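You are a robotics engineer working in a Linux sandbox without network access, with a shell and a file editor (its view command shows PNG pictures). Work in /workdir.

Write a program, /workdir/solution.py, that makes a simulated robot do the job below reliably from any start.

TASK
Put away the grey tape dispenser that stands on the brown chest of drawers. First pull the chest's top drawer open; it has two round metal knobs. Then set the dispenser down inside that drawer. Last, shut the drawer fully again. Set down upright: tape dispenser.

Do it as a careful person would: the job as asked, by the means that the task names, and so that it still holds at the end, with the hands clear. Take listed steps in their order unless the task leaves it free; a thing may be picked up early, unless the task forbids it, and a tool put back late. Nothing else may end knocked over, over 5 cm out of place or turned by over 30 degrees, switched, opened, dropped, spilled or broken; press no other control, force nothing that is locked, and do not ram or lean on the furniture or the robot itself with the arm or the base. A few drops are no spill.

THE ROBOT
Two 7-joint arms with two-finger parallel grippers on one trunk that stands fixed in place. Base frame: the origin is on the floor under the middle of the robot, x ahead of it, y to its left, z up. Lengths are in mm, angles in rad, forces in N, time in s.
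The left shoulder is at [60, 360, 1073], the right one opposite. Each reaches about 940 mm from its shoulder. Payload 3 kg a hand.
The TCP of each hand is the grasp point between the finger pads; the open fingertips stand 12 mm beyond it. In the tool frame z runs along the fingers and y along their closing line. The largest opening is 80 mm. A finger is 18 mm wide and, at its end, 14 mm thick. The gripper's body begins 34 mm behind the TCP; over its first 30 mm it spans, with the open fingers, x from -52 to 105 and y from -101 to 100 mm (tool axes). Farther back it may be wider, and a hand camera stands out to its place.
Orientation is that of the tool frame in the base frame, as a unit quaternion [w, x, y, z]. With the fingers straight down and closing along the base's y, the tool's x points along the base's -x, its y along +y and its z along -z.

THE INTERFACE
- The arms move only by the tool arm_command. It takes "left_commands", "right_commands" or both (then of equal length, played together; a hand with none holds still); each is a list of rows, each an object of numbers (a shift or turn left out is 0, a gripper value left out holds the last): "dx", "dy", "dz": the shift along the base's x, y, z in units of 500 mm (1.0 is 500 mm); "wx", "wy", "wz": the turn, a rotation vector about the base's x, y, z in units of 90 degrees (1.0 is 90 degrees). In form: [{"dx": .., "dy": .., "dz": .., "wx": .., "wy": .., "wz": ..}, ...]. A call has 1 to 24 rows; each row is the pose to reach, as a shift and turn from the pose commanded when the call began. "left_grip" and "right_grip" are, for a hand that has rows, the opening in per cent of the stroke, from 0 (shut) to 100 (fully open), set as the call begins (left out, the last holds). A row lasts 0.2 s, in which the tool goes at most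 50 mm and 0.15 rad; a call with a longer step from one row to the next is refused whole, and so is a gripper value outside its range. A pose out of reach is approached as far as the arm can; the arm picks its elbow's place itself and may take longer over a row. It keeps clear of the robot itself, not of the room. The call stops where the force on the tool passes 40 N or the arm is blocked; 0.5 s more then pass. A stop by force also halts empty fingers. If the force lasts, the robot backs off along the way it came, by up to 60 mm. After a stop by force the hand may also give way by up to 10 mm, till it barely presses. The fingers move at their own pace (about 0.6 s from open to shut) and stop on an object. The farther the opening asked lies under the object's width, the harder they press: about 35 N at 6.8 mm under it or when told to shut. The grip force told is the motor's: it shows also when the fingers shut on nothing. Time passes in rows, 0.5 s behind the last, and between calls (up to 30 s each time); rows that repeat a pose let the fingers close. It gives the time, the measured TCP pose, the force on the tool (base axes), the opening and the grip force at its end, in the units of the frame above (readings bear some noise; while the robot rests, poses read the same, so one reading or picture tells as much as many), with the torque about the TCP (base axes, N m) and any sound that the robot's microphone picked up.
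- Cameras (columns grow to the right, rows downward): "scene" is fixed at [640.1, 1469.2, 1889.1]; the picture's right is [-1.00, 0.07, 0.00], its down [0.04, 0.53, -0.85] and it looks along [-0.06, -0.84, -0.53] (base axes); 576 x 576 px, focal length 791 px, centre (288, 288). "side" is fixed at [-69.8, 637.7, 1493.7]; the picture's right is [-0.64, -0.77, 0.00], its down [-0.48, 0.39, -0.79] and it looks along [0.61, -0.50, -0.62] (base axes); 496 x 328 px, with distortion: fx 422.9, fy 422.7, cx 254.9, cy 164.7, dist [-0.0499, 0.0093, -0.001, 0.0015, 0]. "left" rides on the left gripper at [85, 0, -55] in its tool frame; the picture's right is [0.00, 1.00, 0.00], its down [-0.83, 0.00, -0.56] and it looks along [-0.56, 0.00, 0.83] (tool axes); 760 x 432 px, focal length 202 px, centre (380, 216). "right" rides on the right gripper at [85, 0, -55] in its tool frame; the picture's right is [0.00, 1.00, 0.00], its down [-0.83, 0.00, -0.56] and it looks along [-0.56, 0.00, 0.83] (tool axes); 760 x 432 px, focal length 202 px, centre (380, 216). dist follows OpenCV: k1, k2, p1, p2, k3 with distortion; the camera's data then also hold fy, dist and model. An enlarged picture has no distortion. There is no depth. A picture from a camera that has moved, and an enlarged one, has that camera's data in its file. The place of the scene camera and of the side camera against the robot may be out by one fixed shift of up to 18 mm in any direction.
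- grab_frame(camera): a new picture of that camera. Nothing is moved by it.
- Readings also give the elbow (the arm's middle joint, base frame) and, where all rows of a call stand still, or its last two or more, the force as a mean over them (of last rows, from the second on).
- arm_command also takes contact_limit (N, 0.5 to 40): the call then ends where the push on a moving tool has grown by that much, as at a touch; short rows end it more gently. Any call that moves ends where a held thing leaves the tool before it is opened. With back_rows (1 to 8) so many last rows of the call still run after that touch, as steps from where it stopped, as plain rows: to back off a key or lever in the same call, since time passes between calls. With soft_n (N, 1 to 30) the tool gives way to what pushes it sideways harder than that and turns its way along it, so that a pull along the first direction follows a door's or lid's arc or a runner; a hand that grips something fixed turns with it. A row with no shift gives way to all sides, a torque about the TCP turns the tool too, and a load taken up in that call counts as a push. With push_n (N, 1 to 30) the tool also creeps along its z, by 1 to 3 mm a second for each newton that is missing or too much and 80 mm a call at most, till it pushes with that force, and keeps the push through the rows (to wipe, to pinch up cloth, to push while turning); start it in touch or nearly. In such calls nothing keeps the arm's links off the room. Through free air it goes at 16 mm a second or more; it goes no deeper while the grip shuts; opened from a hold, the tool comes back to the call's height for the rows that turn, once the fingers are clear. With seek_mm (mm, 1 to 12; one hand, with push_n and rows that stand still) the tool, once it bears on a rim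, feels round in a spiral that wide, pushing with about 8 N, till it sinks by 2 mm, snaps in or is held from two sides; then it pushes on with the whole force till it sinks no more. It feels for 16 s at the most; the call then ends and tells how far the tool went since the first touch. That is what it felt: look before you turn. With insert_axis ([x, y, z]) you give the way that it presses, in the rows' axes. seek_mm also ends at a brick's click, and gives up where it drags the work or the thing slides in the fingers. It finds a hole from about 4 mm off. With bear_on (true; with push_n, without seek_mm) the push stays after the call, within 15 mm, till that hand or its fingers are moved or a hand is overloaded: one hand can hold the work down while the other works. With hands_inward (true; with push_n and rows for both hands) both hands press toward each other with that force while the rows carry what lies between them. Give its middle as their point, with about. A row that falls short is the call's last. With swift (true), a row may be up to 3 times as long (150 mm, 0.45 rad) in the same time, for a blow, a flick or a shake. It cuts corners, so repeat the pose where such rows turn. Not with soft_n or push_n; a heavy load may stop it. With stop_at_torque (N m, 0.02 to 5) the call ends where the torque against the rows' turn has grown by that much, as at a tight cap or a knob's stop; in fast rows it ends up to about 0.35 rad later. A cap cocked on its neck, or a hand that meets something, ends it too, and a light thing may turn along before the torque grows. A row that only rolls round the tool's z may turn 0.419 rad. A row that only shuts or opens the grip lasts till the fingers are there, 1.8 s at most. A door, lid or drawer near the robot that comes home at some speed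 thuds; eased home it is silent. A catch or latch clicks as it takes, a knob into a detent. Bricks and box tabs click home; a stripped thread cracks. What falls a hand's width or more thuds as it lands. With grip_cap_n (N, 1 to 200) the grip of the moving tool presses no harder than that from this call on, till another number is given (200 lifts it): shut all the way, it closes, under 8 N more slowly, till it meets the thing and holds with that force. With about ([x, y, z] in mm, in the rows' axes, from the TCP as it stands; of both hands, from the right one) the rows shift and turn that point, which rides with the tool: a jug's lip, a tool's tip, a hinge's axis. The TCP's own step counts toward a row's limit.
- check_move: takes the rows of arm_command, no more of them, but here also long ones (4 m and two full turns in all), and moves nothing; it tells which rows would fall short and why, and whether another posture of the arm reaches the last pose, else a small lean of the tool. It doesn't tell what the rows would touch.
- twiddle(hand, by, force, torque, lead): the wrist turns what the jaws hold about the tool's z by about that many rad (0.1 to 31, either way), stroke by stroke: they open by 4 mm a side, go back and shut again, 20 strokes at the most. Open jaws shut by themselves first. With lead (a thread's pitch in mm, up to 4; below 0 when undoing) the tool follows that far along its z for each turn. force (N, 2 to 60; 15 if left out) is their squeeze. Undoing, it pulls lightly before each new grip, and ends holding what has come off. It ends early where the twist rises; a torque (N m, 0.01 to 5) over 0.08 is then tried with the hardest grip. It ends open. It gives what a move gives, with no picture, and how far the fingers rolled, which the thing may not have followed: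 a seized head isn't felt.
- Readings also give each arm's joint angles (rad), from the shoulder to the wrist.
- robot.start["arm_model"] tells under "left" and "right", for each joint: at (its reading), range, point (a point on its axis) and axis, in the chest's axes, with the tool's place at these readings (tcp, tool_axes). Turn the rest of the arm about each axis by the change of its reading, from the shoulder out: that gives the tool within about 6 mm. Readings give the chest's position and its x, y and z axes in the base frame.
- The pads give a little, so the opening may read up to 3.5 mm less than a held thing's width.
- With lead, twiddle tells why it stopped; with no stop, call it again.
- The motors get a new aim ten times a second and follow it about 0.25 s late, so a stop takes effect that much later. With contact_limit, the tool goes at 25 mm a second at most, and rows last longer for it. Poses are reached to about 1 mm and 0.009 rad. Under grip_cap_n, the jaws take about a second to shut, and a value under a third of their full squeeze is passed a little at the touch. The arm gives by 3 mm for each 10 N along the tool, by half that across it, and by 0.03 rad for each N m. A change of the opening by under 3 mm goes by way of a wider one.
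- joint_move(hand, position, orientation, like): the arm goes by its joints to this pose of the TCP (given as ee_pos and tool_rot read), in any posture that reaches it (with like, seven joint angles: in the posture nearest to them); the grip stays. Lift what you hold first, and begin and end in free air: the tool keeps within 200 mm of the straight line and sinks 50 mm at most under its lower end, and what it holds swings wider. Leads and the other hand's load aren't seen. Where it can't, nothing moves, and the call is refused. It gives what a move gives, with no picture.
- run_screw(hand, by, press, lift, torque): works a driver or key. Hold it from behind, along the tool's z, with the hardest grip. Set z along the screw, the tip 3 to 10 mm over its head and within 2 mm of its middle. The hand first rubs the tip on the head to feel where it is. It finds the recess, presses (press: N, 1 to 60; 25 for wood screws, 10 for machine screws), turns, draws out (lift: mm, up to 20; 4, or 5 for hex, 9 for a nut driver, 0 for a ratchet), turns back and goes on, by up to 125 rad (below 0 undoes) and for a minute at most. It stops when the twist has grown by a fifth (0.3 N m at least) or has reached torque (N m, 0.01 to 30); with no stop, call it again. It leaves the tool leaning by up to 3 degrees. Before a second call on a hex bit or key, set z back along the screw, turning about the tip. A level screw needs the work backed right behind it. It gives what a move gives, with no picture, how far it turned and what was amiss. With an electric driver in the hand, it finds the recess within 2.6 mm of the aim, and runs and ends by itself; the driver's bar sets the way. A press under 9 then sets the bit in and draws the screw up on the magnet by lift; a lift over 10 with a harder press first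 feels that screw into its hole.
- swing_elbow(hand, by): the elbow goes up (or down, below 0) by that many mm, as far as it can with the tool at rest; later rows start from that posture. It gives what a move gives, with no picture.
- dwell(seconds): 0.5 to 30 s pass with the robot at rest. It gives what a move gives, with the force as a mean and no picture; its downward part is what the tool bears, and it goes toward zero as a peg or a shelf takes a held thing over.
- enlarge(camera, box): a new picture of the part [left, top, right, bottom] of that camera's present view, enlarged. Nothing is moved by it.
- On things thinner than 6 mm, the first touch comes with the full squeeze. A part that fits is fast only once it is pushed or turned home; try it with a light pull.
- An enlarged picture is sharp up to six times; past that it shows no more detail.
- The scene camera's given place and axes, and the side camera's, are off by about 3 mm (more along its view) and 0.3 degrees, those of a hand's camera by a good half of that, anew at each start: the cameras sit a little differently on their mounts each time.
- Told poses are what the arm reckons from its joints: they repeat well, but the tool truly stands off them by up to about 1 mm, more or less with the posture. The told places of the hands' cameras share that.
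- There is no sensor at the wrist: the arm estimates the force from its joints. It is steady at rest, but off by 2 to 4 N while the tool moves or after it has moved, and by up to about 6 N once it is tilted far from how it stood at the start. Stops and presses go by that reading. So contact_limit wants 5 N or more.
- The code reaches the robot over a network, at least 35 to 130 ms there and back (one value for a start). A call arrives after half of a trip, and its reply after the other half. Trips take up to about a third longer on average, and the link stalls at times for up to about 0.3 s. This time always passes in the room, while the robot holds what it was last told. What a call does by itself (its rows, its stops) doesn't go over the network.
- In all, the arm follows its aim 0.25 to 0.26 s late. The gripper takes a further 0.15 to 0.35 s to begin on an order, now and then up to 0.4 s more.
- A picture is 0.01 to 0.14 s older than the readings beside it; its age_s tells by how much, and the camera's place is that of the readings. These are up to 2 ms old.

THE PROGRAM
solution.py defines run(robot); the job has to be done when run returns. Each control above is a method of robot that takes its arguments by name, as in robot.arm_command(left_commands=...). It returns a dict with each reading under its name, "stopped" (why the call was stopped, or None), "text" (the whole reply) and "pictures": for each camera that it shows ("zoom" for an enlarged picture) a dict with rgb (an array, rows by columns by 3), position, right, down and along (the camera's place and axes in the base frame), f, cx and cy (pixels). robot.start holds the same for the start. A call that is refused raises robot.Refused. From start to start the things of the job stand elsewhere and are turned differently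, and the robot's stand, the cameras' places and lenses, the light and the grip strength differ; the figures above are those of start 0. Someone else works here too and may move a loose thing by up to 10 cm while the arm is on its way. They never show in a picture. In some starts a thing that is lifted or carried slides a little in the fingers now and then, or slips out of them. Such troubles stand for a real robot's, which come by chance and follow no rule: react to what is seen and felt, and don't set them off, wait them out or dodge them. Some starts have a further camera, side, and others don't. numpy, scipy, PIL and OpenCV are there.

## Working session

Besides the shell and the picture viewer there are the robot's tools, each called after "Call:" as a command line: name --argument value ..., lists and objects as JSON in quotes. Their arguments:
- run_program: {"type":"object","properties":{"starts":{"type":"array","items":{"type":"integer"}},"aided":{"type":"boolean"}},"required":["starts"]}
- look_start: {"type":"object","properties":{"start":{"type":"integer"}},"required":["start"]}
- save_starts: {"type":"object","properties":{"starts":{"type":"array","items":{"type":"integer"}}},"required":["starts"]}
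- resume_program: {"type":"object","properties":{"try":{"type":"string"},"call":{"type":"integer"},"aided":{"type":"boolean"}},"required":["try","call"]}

Start 0 reads:
clock: 0.0
left_ee_pos: [601.1, 284.8, 1114.8]
left_tool_rot: [0.0, 0.001, 1.0, 0.0]
left_force: [0.0, 0.0, 0.0]
left_moment: [0.0, 0.0, 0.0]
left_opening: 79.9
left_finger_force: 0.0
left_joint angles: [0.091, -0.033, 0.047, 1.995, 0.002, 1.182, 0.134]
left_elbow: [131.2, 350.0, 1392.0]
right_ee_pos: [505.4, -176.1, 1099.3]
right_tool_rot: [0.0, 0.0, 1.0, 0.0]
right_force: [0.0, 0.0, 0.0]
right_moment: [0.0, 0.0, 0.0]
right_opening: 79.9
right_finger_force: 0.1
right_joint angles: [0.267, -0.22, 0.119, 2.239, 0.028, 1.121, 0.368]
right_elbow: [68.0, -348.1, 1398.8]
chest position: [-0.0, 0.0, 1072.9]
chest axes: [[1.0, 0.0, 0.0], [0.0, 1.0, 0.0], [0.0, 0.0, 1.0]]
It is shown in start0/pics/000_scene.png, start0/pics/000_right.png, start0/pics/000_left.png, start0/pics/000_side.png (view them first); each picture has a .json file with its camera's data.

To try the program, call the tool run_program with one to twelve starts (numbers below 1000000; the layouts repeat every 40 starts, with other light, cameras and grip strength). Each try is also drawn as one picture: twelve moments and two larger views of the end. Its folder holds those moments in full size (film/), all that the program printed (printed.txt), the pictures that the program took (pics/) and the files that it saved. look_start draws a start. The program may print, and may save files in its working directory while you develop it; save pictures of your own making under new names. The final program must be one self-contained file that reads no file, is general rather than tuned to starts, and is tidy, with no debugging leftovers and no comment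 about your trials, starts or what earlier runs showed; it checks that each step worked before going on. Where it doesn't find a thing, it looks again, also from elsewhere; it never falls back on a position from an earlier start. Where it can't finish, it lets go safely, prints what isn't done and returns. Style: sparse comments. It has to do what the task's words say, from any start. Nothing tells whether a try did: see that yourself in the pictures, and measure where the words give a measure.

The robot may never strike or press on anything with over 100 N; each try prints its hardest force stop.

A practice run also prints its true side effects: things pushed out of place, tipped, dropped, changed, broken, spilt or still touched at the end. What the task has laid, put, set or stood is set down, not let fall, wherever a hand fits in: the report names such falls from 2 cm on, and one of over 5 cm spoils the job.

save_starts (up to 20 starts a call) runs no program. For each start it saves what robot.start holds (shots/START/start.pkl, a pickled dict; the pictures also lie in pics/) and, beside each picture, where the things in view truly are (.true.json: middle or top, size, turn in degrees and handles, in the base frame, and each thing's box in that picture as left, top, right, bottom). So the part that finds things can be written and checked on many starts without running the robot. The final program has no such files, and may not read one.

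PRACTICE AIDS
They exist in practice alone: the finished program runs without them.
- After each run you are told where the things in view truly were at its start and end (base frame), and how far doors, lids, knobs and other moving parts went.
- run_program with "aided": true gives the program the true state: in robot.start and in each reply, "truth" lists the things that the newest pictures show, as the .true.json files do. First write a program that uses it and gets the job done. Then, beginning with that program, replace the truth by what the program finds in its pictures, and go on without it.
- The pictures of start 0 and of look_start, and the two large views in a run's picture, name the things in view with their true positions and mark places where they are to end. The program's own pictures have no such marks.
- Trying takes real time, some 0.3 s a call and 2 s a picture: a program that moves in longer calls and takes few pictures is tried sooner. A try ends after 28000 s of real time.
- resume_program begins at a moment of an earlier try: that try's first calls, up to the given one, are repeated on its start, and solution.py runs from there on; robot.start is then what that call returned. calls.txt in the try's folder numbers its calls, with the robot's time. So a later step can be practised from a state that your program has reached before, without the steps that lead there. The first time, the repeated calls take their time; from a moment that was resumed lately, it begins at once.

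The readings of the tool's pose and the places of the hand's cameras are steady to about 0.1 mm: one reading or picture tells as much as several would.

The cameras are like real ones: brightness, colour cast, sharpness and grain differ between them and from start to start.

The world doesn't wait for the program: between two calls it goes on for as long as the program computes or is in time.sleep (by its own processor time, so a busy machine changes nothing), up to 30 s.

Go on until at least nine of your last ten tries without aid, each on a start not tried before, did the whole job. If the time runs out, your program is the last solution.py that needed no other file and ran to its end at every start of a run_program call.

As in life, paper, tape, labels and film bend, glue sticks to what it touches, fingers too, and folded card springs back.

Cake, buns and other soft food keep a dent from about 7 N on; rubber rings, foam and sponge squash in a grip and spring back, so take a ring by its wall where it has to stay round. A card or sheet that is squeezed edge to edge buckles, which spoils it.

```bash
cd /workdir; ls -laR . | head -50; for f in start0/pics/*.json; do echo $f; cat $f; echo; done; nproc; free -g; python3 -c "import cv2, scipy, numpy; print(cv2.__version__, scipy.__version__, numpy.__version__)"; pip list 2>/dev/null
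```

```text
.:
total 16
drwxr-xr-x  4 agent agent 4096 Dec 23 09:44 .
drwxr-xr-x 22 root  root  4096 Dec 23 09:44 ..
drwxr-xr-x  2 agent agent 4096 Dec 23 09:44 pics
drwxr-xr-x  3 agent agent 4096 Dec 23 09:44 start0

./pics:
total 8
drwxr-xr-x 2 agent agent 4096 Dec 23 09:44 .
drwxr-xr-x 4 agent agent 4096 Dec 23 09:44 ..

./start0:
total 12
drwxr-xr-x 3 agent agent 4096 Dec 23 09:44 .
drwxr-xr-x 4 agent agent 4096 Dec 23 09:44 ..
drwxr-xr-x 2 agent agent 4096 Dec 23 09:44 pics

./start0/pics:
total 1456
drwxr-xr-x 2 agent agent   4096 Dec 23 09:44 .
drwxr-xr-x 3 agent agent   4096 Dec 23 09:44 ..
-rw-r--r-- 1 agent agent    193 Jan  1  1970 000_left.json
-rw-r--r-- 1 agent agent 342012 Jan  1  1970 000_left.png
-rw-r--r-- 1 agent agent    196 Jan  1  1970 000_right.json
-rw-r--r-- 1 agent agent 463404 Jan  1  1970 000_right.png
-rw-r--r-- 1 agent agent    197 Jan  1  1970 000_scene.json
-rw-r--r-- 1 agent agent 427246 Jan  1  1970 000_scene.png
-rw-r--r-- 1 agent agent    274 Jan  1  1970 000_side.json
-rw-r--r-- 1 agent agent 222681 Jan  1  1970 000_side.png
start0/pics/000_left.json
{"position": [516.2, 285.3, 1170.4], "right": [0.0027, 1.0, -0.0003], "down": [0.828, -0.0021, 0.5608], "along": [0.5608, -0.0017, -0.828], "f": 201.6, "cx": 380.0, "cy": 216.0, "age_s": 0.076}
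start0/pics/000_right.json
{"position": [420.1, -176.3, 1154.2], "right": [0.0005, 1.0, -0.0002], "down": [0.8271, -0.0003, 0.5621], "along": [0.5621, -0.0005, -0.8271], "f": 201.6, "cx": 380.0, "cy": 216.0, "age_s": 0.091}
start0/pics/000_scene.json
{"position": [640.1, 1469.2, 1889.1], "right": [-0.9974, 0.0717, 0.0], "down": [0.0382, 0.5305, -0.8468], "along": [-0.0608, -0.8446, -0.5319], "f": 791.3, "cx": 288.0, "cy": 288.0, "age_s": 0.102}
start0/pics/000_side.json
{"position": [-69.8, 637.7, 1493.7], "right": [-0.6357, -0.7719, 0.0], "down": [-0.4769, 0.3928, -0.7863], "along": [0.607, -0.4999, -0.6178], "f": 422.9, "cx": 254.9, "cy": 164.7, "fy": 422.7, "dist": [-0.0499, 0.0093, -0.001, 0.0015, 0], "model": "radial", "age_s": 0.086}
2
               total        used        free      shared  buff/cache   available
Mem:               3           0           3           0           0           3
Swap:              0           0           0
4.12.0 1.16.1 2.3.5
```

View /workdir/start0/pics/000_scene.png

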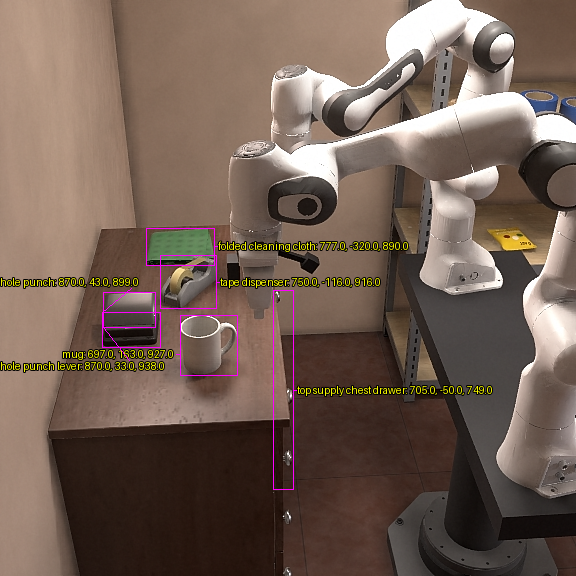

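View /workdir/start0/pics/000_right.png

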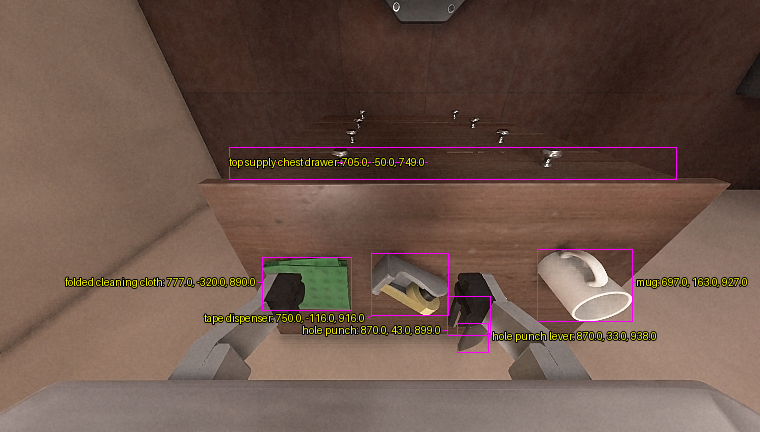

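View /workdir/start0/pics/000_left.png

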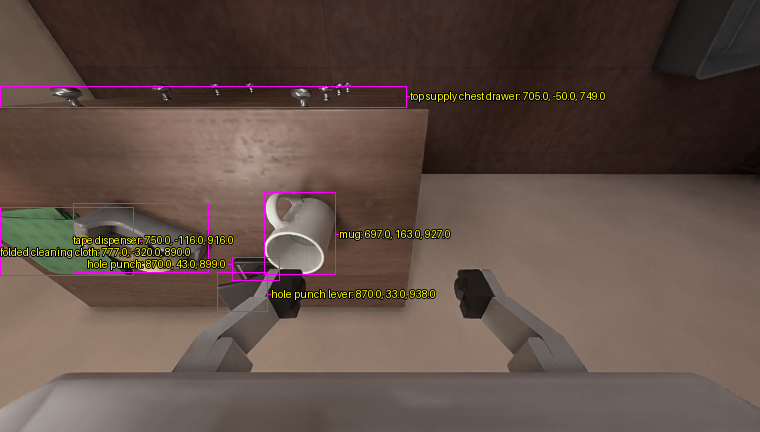

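View /workdir/start0/pics/000_side.png

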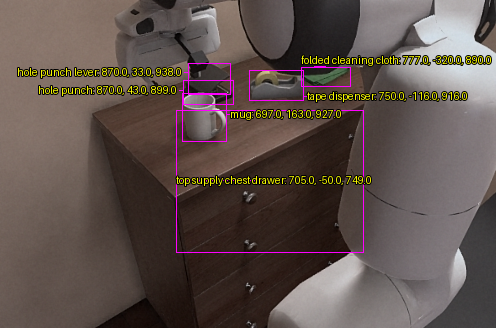

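Call:
save_starts --starts '[0,1,2,3,4,5,6,7,8,9,10,11,12,13,14,15,16,17,18,19]'

```text
shots/0: start.pkl, pics/000_scene.true.json, pics/000_right.true.json, pics/000_left.true.json, pics/000_side.true.json
shots/1: start.pkl, pics/000_scene.true.json, pics/000_right.true.json, pics/000_left.true.json, pics/000_side.true.json
shots/2: start.pkl, pics/000_scene.true.json, pics/000_right.true.json, pics/000_left.true.json, pics/000_side.true.json
shots/3: start.pkl, pics/000_scene.true.json, pics/000_right.true.json, pics/000_left.true.json, pics/000_side.true.json
shots/4: start.pkl, pics/000_scene.true.json, pics/000_right.true.json, pics/000_left.true.json, pics/000_side.true.json
shots/5: start.pkl, pics/000_scene.true.json, pics/000_right.true.json, pics/000_left.true.json, pics/000_side.true.json
shots/6: start.pkl, pics/000_scene.true.json, pics/000_right.true.json, pics/000_left.true.json, pics/000_side.true.json
shots/7: start.pkl, pics/000_scene.true.json, pics/000_right.true.json, pics/000_left.true.json, pics/000_side.true.json
shots/8: start.pkl, pics/000_scene.true.json, pics/000_right.true.json, pics/000_left.true.json, pics/000_side.true.json
shots/9: start.pkl, pics/000_scene.true.json, pics/000_right.true.json, pics/000_left.true.json, pics/000_side.true.json
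shots/10: start.pkl, pics/000_scene.true.json, pics/000_right.true.json, pics/000_left.true.json, pics/000_side.true.json
shots/11: start.pkl, pics/000_scene.true.json, pics/000_right.true.json, pics/000_left.true.json, pics/000_side.true.json
shots/12: start.pkl, pics/000_scene.true.json, pics/000_right.true.json, pics/000_left.true.json, pics/000_side.true.json
shots/13: start.pkl, pics/000_scene.true.json, pics/000_right.true.json, pics/000_left.true.json, pics/000_side.true.json
shots/14: start.pkl, pics/000_scene.true.json, pics/000_right.true.json, pics/000_left.true.json, pics/000_side.true.json
shots/15: start.pkl, pics/000_scene.true.json, pics/000_right.true.json, pics/000_left.true.json, pics/000_side.true.json
shots/16: start.pkl, pics/000_scene.true.json, pics/000_right.true.json, pics/000_left.true.json, pics/000_side.true.json
shots/17: start.pkl, pics/000_scene.true.json, pics/000_right.true.json, pics/000_left.true.json, pics/000_side.true.json
shots/18: start.pkl, pics/000_scene.true.json, pics/000_right.true.json, pics/000_left.true.json, pics/000_side.true.json
shots/19: start.pkl, pics/000_scene.true.json, pics/000_right.true.json, pics/000_left.true.json, pics/000_side.true.json
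```

```bash
cd /workdir; ls -R shots/0; cat shots/0/pics/000_scene.true.json; echo; cat shots/0/pics/000_right.true.json; echo; python3 -c "
import pickle
s=pickle.load(open('shots/0/start.pkl','rb'))
for k,v in s.items():
    if k=='pictures':
        for c,p in v.items(): print(c,{a:(b if a!='rgb' else b.shape) for a,b in p.items()})
    else: print(k,repr(v))
"
```

```text
shots/0:
pics
start.pkl

shots/0/pics:
000_left.json
000_left.png
000_left.true.json
000_right.json
000_right.png
000_right.true.json
000_scene.json
000_scene.png
000_scene.true.json
000_side.json
000_side.png
000_side.true.json
{"time_s": 0.0, "things": [{"name": "top supply chest drawer", "centre": [705.0, -50.0, 749.0], "handles": [[535.0, 151.0, 769.0], [535.0, -251.0, 769.0]], "moves": "slides", "axis": [-1.0, 0.0, 0.0], "now": 0.0, "shut_open": [0.0, 343.0], "box": [273, 290, 293, 489]}, {"name": "tape dispenser", "centre": [750.0, -116.0, 916.0], "size": [150.0, 58.0, 72.0], "yaw": 57.0, "tilt": 0, "foot_top_z": [880.0, 952.0], "box": [160, 255, 216, 308]}, {"name": "mug", "centre": [697.0, 163.0, 927.0], "size": [116.0, 78.0, 95.0], "yaw": -160.0, "tilt": 0, "foot_top_z": [880.0, 975.0], "handles": [[647.0, 145.0, 935.0]], "box": [180, 315, 237, 375]}, {"name": "folded cleaning cloth", "centre": [777.0, -320.0, 890.0], "size": [161.0, 168.0, 20.0], "yaw": -90.0, "tilt": 0, "foot_top_z": [879.0, 901.0], "box": [146, 228, 214, 265]}, {"name": "hole punch lever", "centre": [870.0, 33.0, 938.0], "handles": [[870.0, 6.0, 952.0]], "moves": "turns", "axis": [1.0, 0.0, 0.0], "pivot": [870.0, 72.0, 914.0], "now": -0.0, "shut_open": [0.0, 16.0], "box": [103, 292, 155, 327]}, {"name": "hole punch", "centre": [870.0, 43.0, 899.0], "size": [115.0, 105.0, 38.0], "yaw": 0.0, "tilt": 0, "foot_top_z": [880.0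, 918.0], "box": [102, 312, 160, 347]}]}
{"time_s": 0.0, "things": [{"name": "top supply chest drawer", "centre": [705.0, -50.0, 749.0], "handles": [[535.0, 151.0, 769.0], [535.0, -251.0, 769.0]], "moves": "slides", "axis": [-1.0, 0.0, 0.0], "now": 0.0, "shut_open": [0.0, 343.0], "box": [229, 147, 676, 179]}, {"name": "tape dispenser", "centre": [750.0, -116.0, 916.0], "size": [150.0, 58.0, 72.0], "yaw": 57.0, "tilt": 0, "foot_top_z": [880.0, 952.0], "box": [371, 253, 448, 315]}, {"name": "mug", "centre": [697.0, 163.0, 927.0], "size": [116.0, 78.0, 95.0], "yaw": -160.0, "tilt": 0, "foot_top_z": [880.0, 975.0], "handles": [[647.0, 145.0, 935.0]], "box": [537, 249, 632, 321]}, {"name": "folded cleaning cloth", "centre": [777.0, -320.0, 890.0], "size": [161.0, 168.0, 20.0], "yaw": -90.0, "tilt": 0, "foot_top_z": [879.0, 901.0], "box": [262, 257, 351, 310]}, {"name": "hole punch lever", "centre": [870.0, 33.0, 938.0], "handles": [[870.0, 6.0, 952.0]], "moves": "turns", "axis": [1.0, 0.0, 0.0], "pivot": [870.0, 72.0, 914.0], "now": -0.0, "shut_open": [0.0, 16.0], "box": [457, 323, 488, 352]}, {"name": "hole punch", "centre": [870.0, 43.0, 899.0], "size": [115.0, 105.0, 38.0], "yaw": 0.0, "tilt": 0, "foot_top_z": [880.0, 918.0], "box": [447, 296, 490, 335]}]}
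stopped None
text 'clock: 0.0\nleft_ee_pos: [601.1, 284.8, 1114.8]\nleft_tool_rot: [0.0, 0.001, 1.0, 0.0]\nleft_force: [0.0, 0.0, 0.0]\nleft_moment: [0.0, 0.0, 0.0]\nleft_opening: 79.9\nleft_finger_force: 0.0\nleft_joint angles: [0.091, -0.033, 0.047, 1.995, 0.002, 1.182, 0.134]\nleft_elbow: [131.2, 350.0, 1392.0]\nright_ee_pos: [505.4, -176.1, 1099.3]\nright_tool_rot: [0.0, 0.0, 1.0, 0.0]\nright_force: [0.0, 0.0, 0.0]\nright_moment: [0.0, 0.0, 0.0]\nright_opening: 79.9\nright_finger_force: 0.1\nright_joint angles: [0.267, -0.22, 0.119, 2.239, 0.028, 1.121, 0.368]\nright_elbow: [68.0, -348.1, 1398.8]\nchest position: [-0.0, 0.0, 1072.9]\nchest axes: [[1.0, 0.0, 0.0], [0.0, 1.0, 0.0], [0.0, 0.0, 1.0]]'
clock 0.0
left_ee_pos [601.1, 284.8, 1114.8]
left_tool_rot [0.0, 0.001, 1.0, 0.0]
left_force [0.0, 0.0, 0.0]
left_moment [0.0, 0.0, 0.0]
left_opening 79.9
left_finger_force 0.0
left_joint angles [0.091, -0.033, 0.047, 1.995, 0.002, 1.182, 0.134]
left_elbow [131.2, 350.0, 1392.0]
right_ee_pos [505.4, -176.1, 1099.3]
right_tool_rot [0.0, 0.0, 1.0, 0.0]
right_force [0.0, 0.0, 0.0]
right_moment [0.0, 0.0, 0.0]
right_opening 79.9
right_finger_force 0.1
right_joint angles [0.267, -0.22, 0.119, 2.239, 0.028, 1.121, 0.368]
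right_elbow [68.0, -348.1, 1398.8]
chest position [-0.0, 0.0, 1072.9]
chest axes [[1.0, 0.0, 0.0], [0.0, 1.0, 0.0], [0.0, 0.0, 1.0]]
scene {'position': array([ 640.1, 1469.2, 1889.1]), 'right': array([-0.9974,  0.0717,  0.    ]), 'down': array([ 0.0382,  0.5305, -0.8468]), 'along': array([-0.0608, -0.8446, -0.5319]), 'f': 791.3, 'cx': 288.0, 'cy': 288.0, 'age_s': 0.102, 'rgb': (576, 576, 3)}
right {'position': array([ 420.1, -176.3, 1154.2]), 'right': array([ 5.e-04,  1.e+00, -2.e-04]), 'down': array([ 8.271e-01, -3.000e-04,  5.621e-01]), 'along': array([ 5.621e-01, -5.000e-04, -8.271e-01]), 'f': 201.6, 'cx': 380.0, 'cy': 216.0, 'age_s': 0.091, 'rgb': (432, 760, 3)}
left {'position': array([ 516.2,  285.3, 1170.4]), 'right': array([ 2.7e-03,  1.0e+00, -3.0e-04]), 'down': array([ 0.828 , -0.0021,  0.5608]), 'along': array([ 0.5608, -0.0017, -0.828 ]), 'f': 201.6, 'cx': 380.0, 'cy': 216.0, 'age_s': 0.076, 'rgb': (432, 760, 3)}
side {'position': array([ -69.8,  637.7, 1493.7]), 'right': array([-0.6357, -0.7719,  0.    ]), 'down': array([-0.4769,  0.3928, -0.7863]), 'along': array([ 0.607 , -0.4999, -0.6178]), 'f': 422.9, 'cx': 254.9, 'cy': 164.7, 'fy': 422.7, 'dist': array([-0.0499,  0.0093, -0.001 ,  0.0015,  0.    ]), 'model': 'radial', 'age_s': 0.086, 'rgb': (328, 496, 3)}
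arm_model {'left': {'at': [0.09058, -0.03403, 0.0466, 1.99474, 0.00227, 1.18159, 0.13491], 'range': [[-2.86234, 2.86234], [-1.72788, 1.72788], [-2.86234, 2.86234], [0.10472, 3.03687], [-2.86234, 2.86234], [-0.57596, 3.12414], [-3.64774, 2.07694]], 'point': [[60.0, 360.0, 0.0], [60.0, 360.0, 0.0], [49.3, 361.0, 315.8], [131.0, 349.7, 318.6], [513.9, 296.9, 248.9], [513.9, 296.9, 248.9], [601.0, 284.9, 141.9]], 'axis': [[0.0, 0.0, -1.0], [0.0905, 0.9959, 0.0], [0.0339, -0.0031, -0.9994], [0.1368, 0.9906, 0.0016], [-0.9163, 0.126, 0.3802], [0.136, 0.9907, -0.0005], [0.0008, 0.0004, 1.0]], 'slides': [False, False, False, False, False, False, False], 'tcp': [600.9, 284.9, 41.9], 'tool_axes': [[-1.0, 0.0016, 0.0008], [0.0016, 1.0, -0.0004], [-0.0008, -0.0004, -1.0]]}, 'right': {'at': [0.26634, -0.21939, 0.11798, 2.23891, 0.02827, 1.12033, 0.36861], 'range': [[-2.86234, 2.86234], [-1.72788, 1.72788], [-2.86234, 2.86234], [0.10472, 3.03687], [-2.86234, 2.86234], [-0.57596, 3.12414], [-3.64774, 2.07694]], 'point': [[60.0, -360.0, 0.0], [60.0, -360.0, 0.0], [-6.3, -378.1, 308.4], [68.2, -347.7, 326.3], [423.3, -207.8, 233.5], [423.3, -207.8, 233.5], [505.4, -176.0, 126.5]], 'axis': [[0.0, 0.0, 1.0], [-0.2632, 0.9647, 0.0], [-0.2099, -0.0573, 0.976], [-0.3722, 0.9278, -0.0256], [0.8398, 0.3249, -0.435], [-0.3609, 0.9326, -0.0002], [0.0004, 0.0, -1.0]], 'slides': [False, False, False, False, False, False, False], 'tcp': [505.5, -176.0, 26.5], 'tool_axes': [[-1.0, -0.0006, -0.0004], [-0.0006, 1.0, 0.0], [0.0004, 0.0, -1.0]]}}
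```

Call:
save_starts --starts '[20,21,22,23,24,25,26,27,28,29,30,31,32,33,34,35,36,37,38,39]'

```text
shots/20: start.pkl, pics/000_scene.true.json, pics/000_right.true.json, pics/000_left.true.json, pics/000_side.true.json
shots/21: start.pkl, pics/000_scene.true.json, pics/000_right.true.json, pics/000_left.true.json, pics/000_side.true.json
shots/22: start.pkl, pics/000_scene.true.json, pics/000_right.true.json, pics/000_left.true.json, pics/000_side.true.json
shots/23: start.pkl, pics/000_scene.true.json, pics/000_right.true.json, pics/000_left.true.json, pics/000_side.true.json
shots/24: start.pkl, pics/000_scene.true.json, pics/000_right.true.json, pics/000_left.true.json, pics/000_side.true.json
shots/25: start.pkl, pics/000_scene.true.json, pics/000_right.true.json, pics/000_left.true.json, pics/000_side.true.json
shots/26: start.pkl, pics/000_scene.true.json, pics/000_right.true.json, pics/000_left.true.json, pics/000_side.true.json
shots/27: start.pkl, pics/000_scene.true.json, pics/000_right.true.json, pics/000_left.true.json, pics/000_side.true.json
shots/28: start.pkl, pics/000_scene.true.json, pics/000_right.true.json, pics/000_left.true.json, pics/000_side.true.json
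shots/29: start.pkl, pics/000_scene.true.json, pics/000_right.true.json, pics/000_left.true.json, pics/000_side.true.json
shots/30: start.pkl, pics/000_scene.true.json, pics/000_right.true.json, pics/000_left.true.json, pics/000_side.true.json
shots/31: start.pkl, pics/000_scene.true.json, pics/000_right.true.json, pics/000_left.true.json, pics/000_side.true.json
shots/32: start.pkl, pics/000_scene.true.json, pics/000_right.true.json, pics/000_left.true.json, pics/000_side.true.json
shots/33: start.pkl, pics/000_scene.true.json, pics/000_right.true.json, pics/000_left.true.json, pics/000_side.true.json
shots/34: start.pkl, pics/000_scene.true.json, pics/000_right.true.json, pics/000_left.true.json, pics/000_side.true.json
shots/35: start.pkl, pics/000_scene.true.json, pics/000_right.true.json, pics/000_left.true.json, pics/000_side.true.json
shots/36: start.pkl, pics/000_scene.true.json, pics/000_right.true.json, pics/000_left.true.json, pics/000_side.true.json
shots/37: start.pkl, pics/000_scene.true.json, pics/000_right.true.json, pics/000_left.true.json, pics/000_side.true.json
shots/38: start.pkl, pics/000_scene.true.json, pics/000_right.true.json, pics/000_left.true.json, pics/000_side.true.json
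shots/39: start.pkl, pics/000_scene.true.json, pics/000_right.true.json, pics/000_left.true.json, pics/000_side.true.json
```

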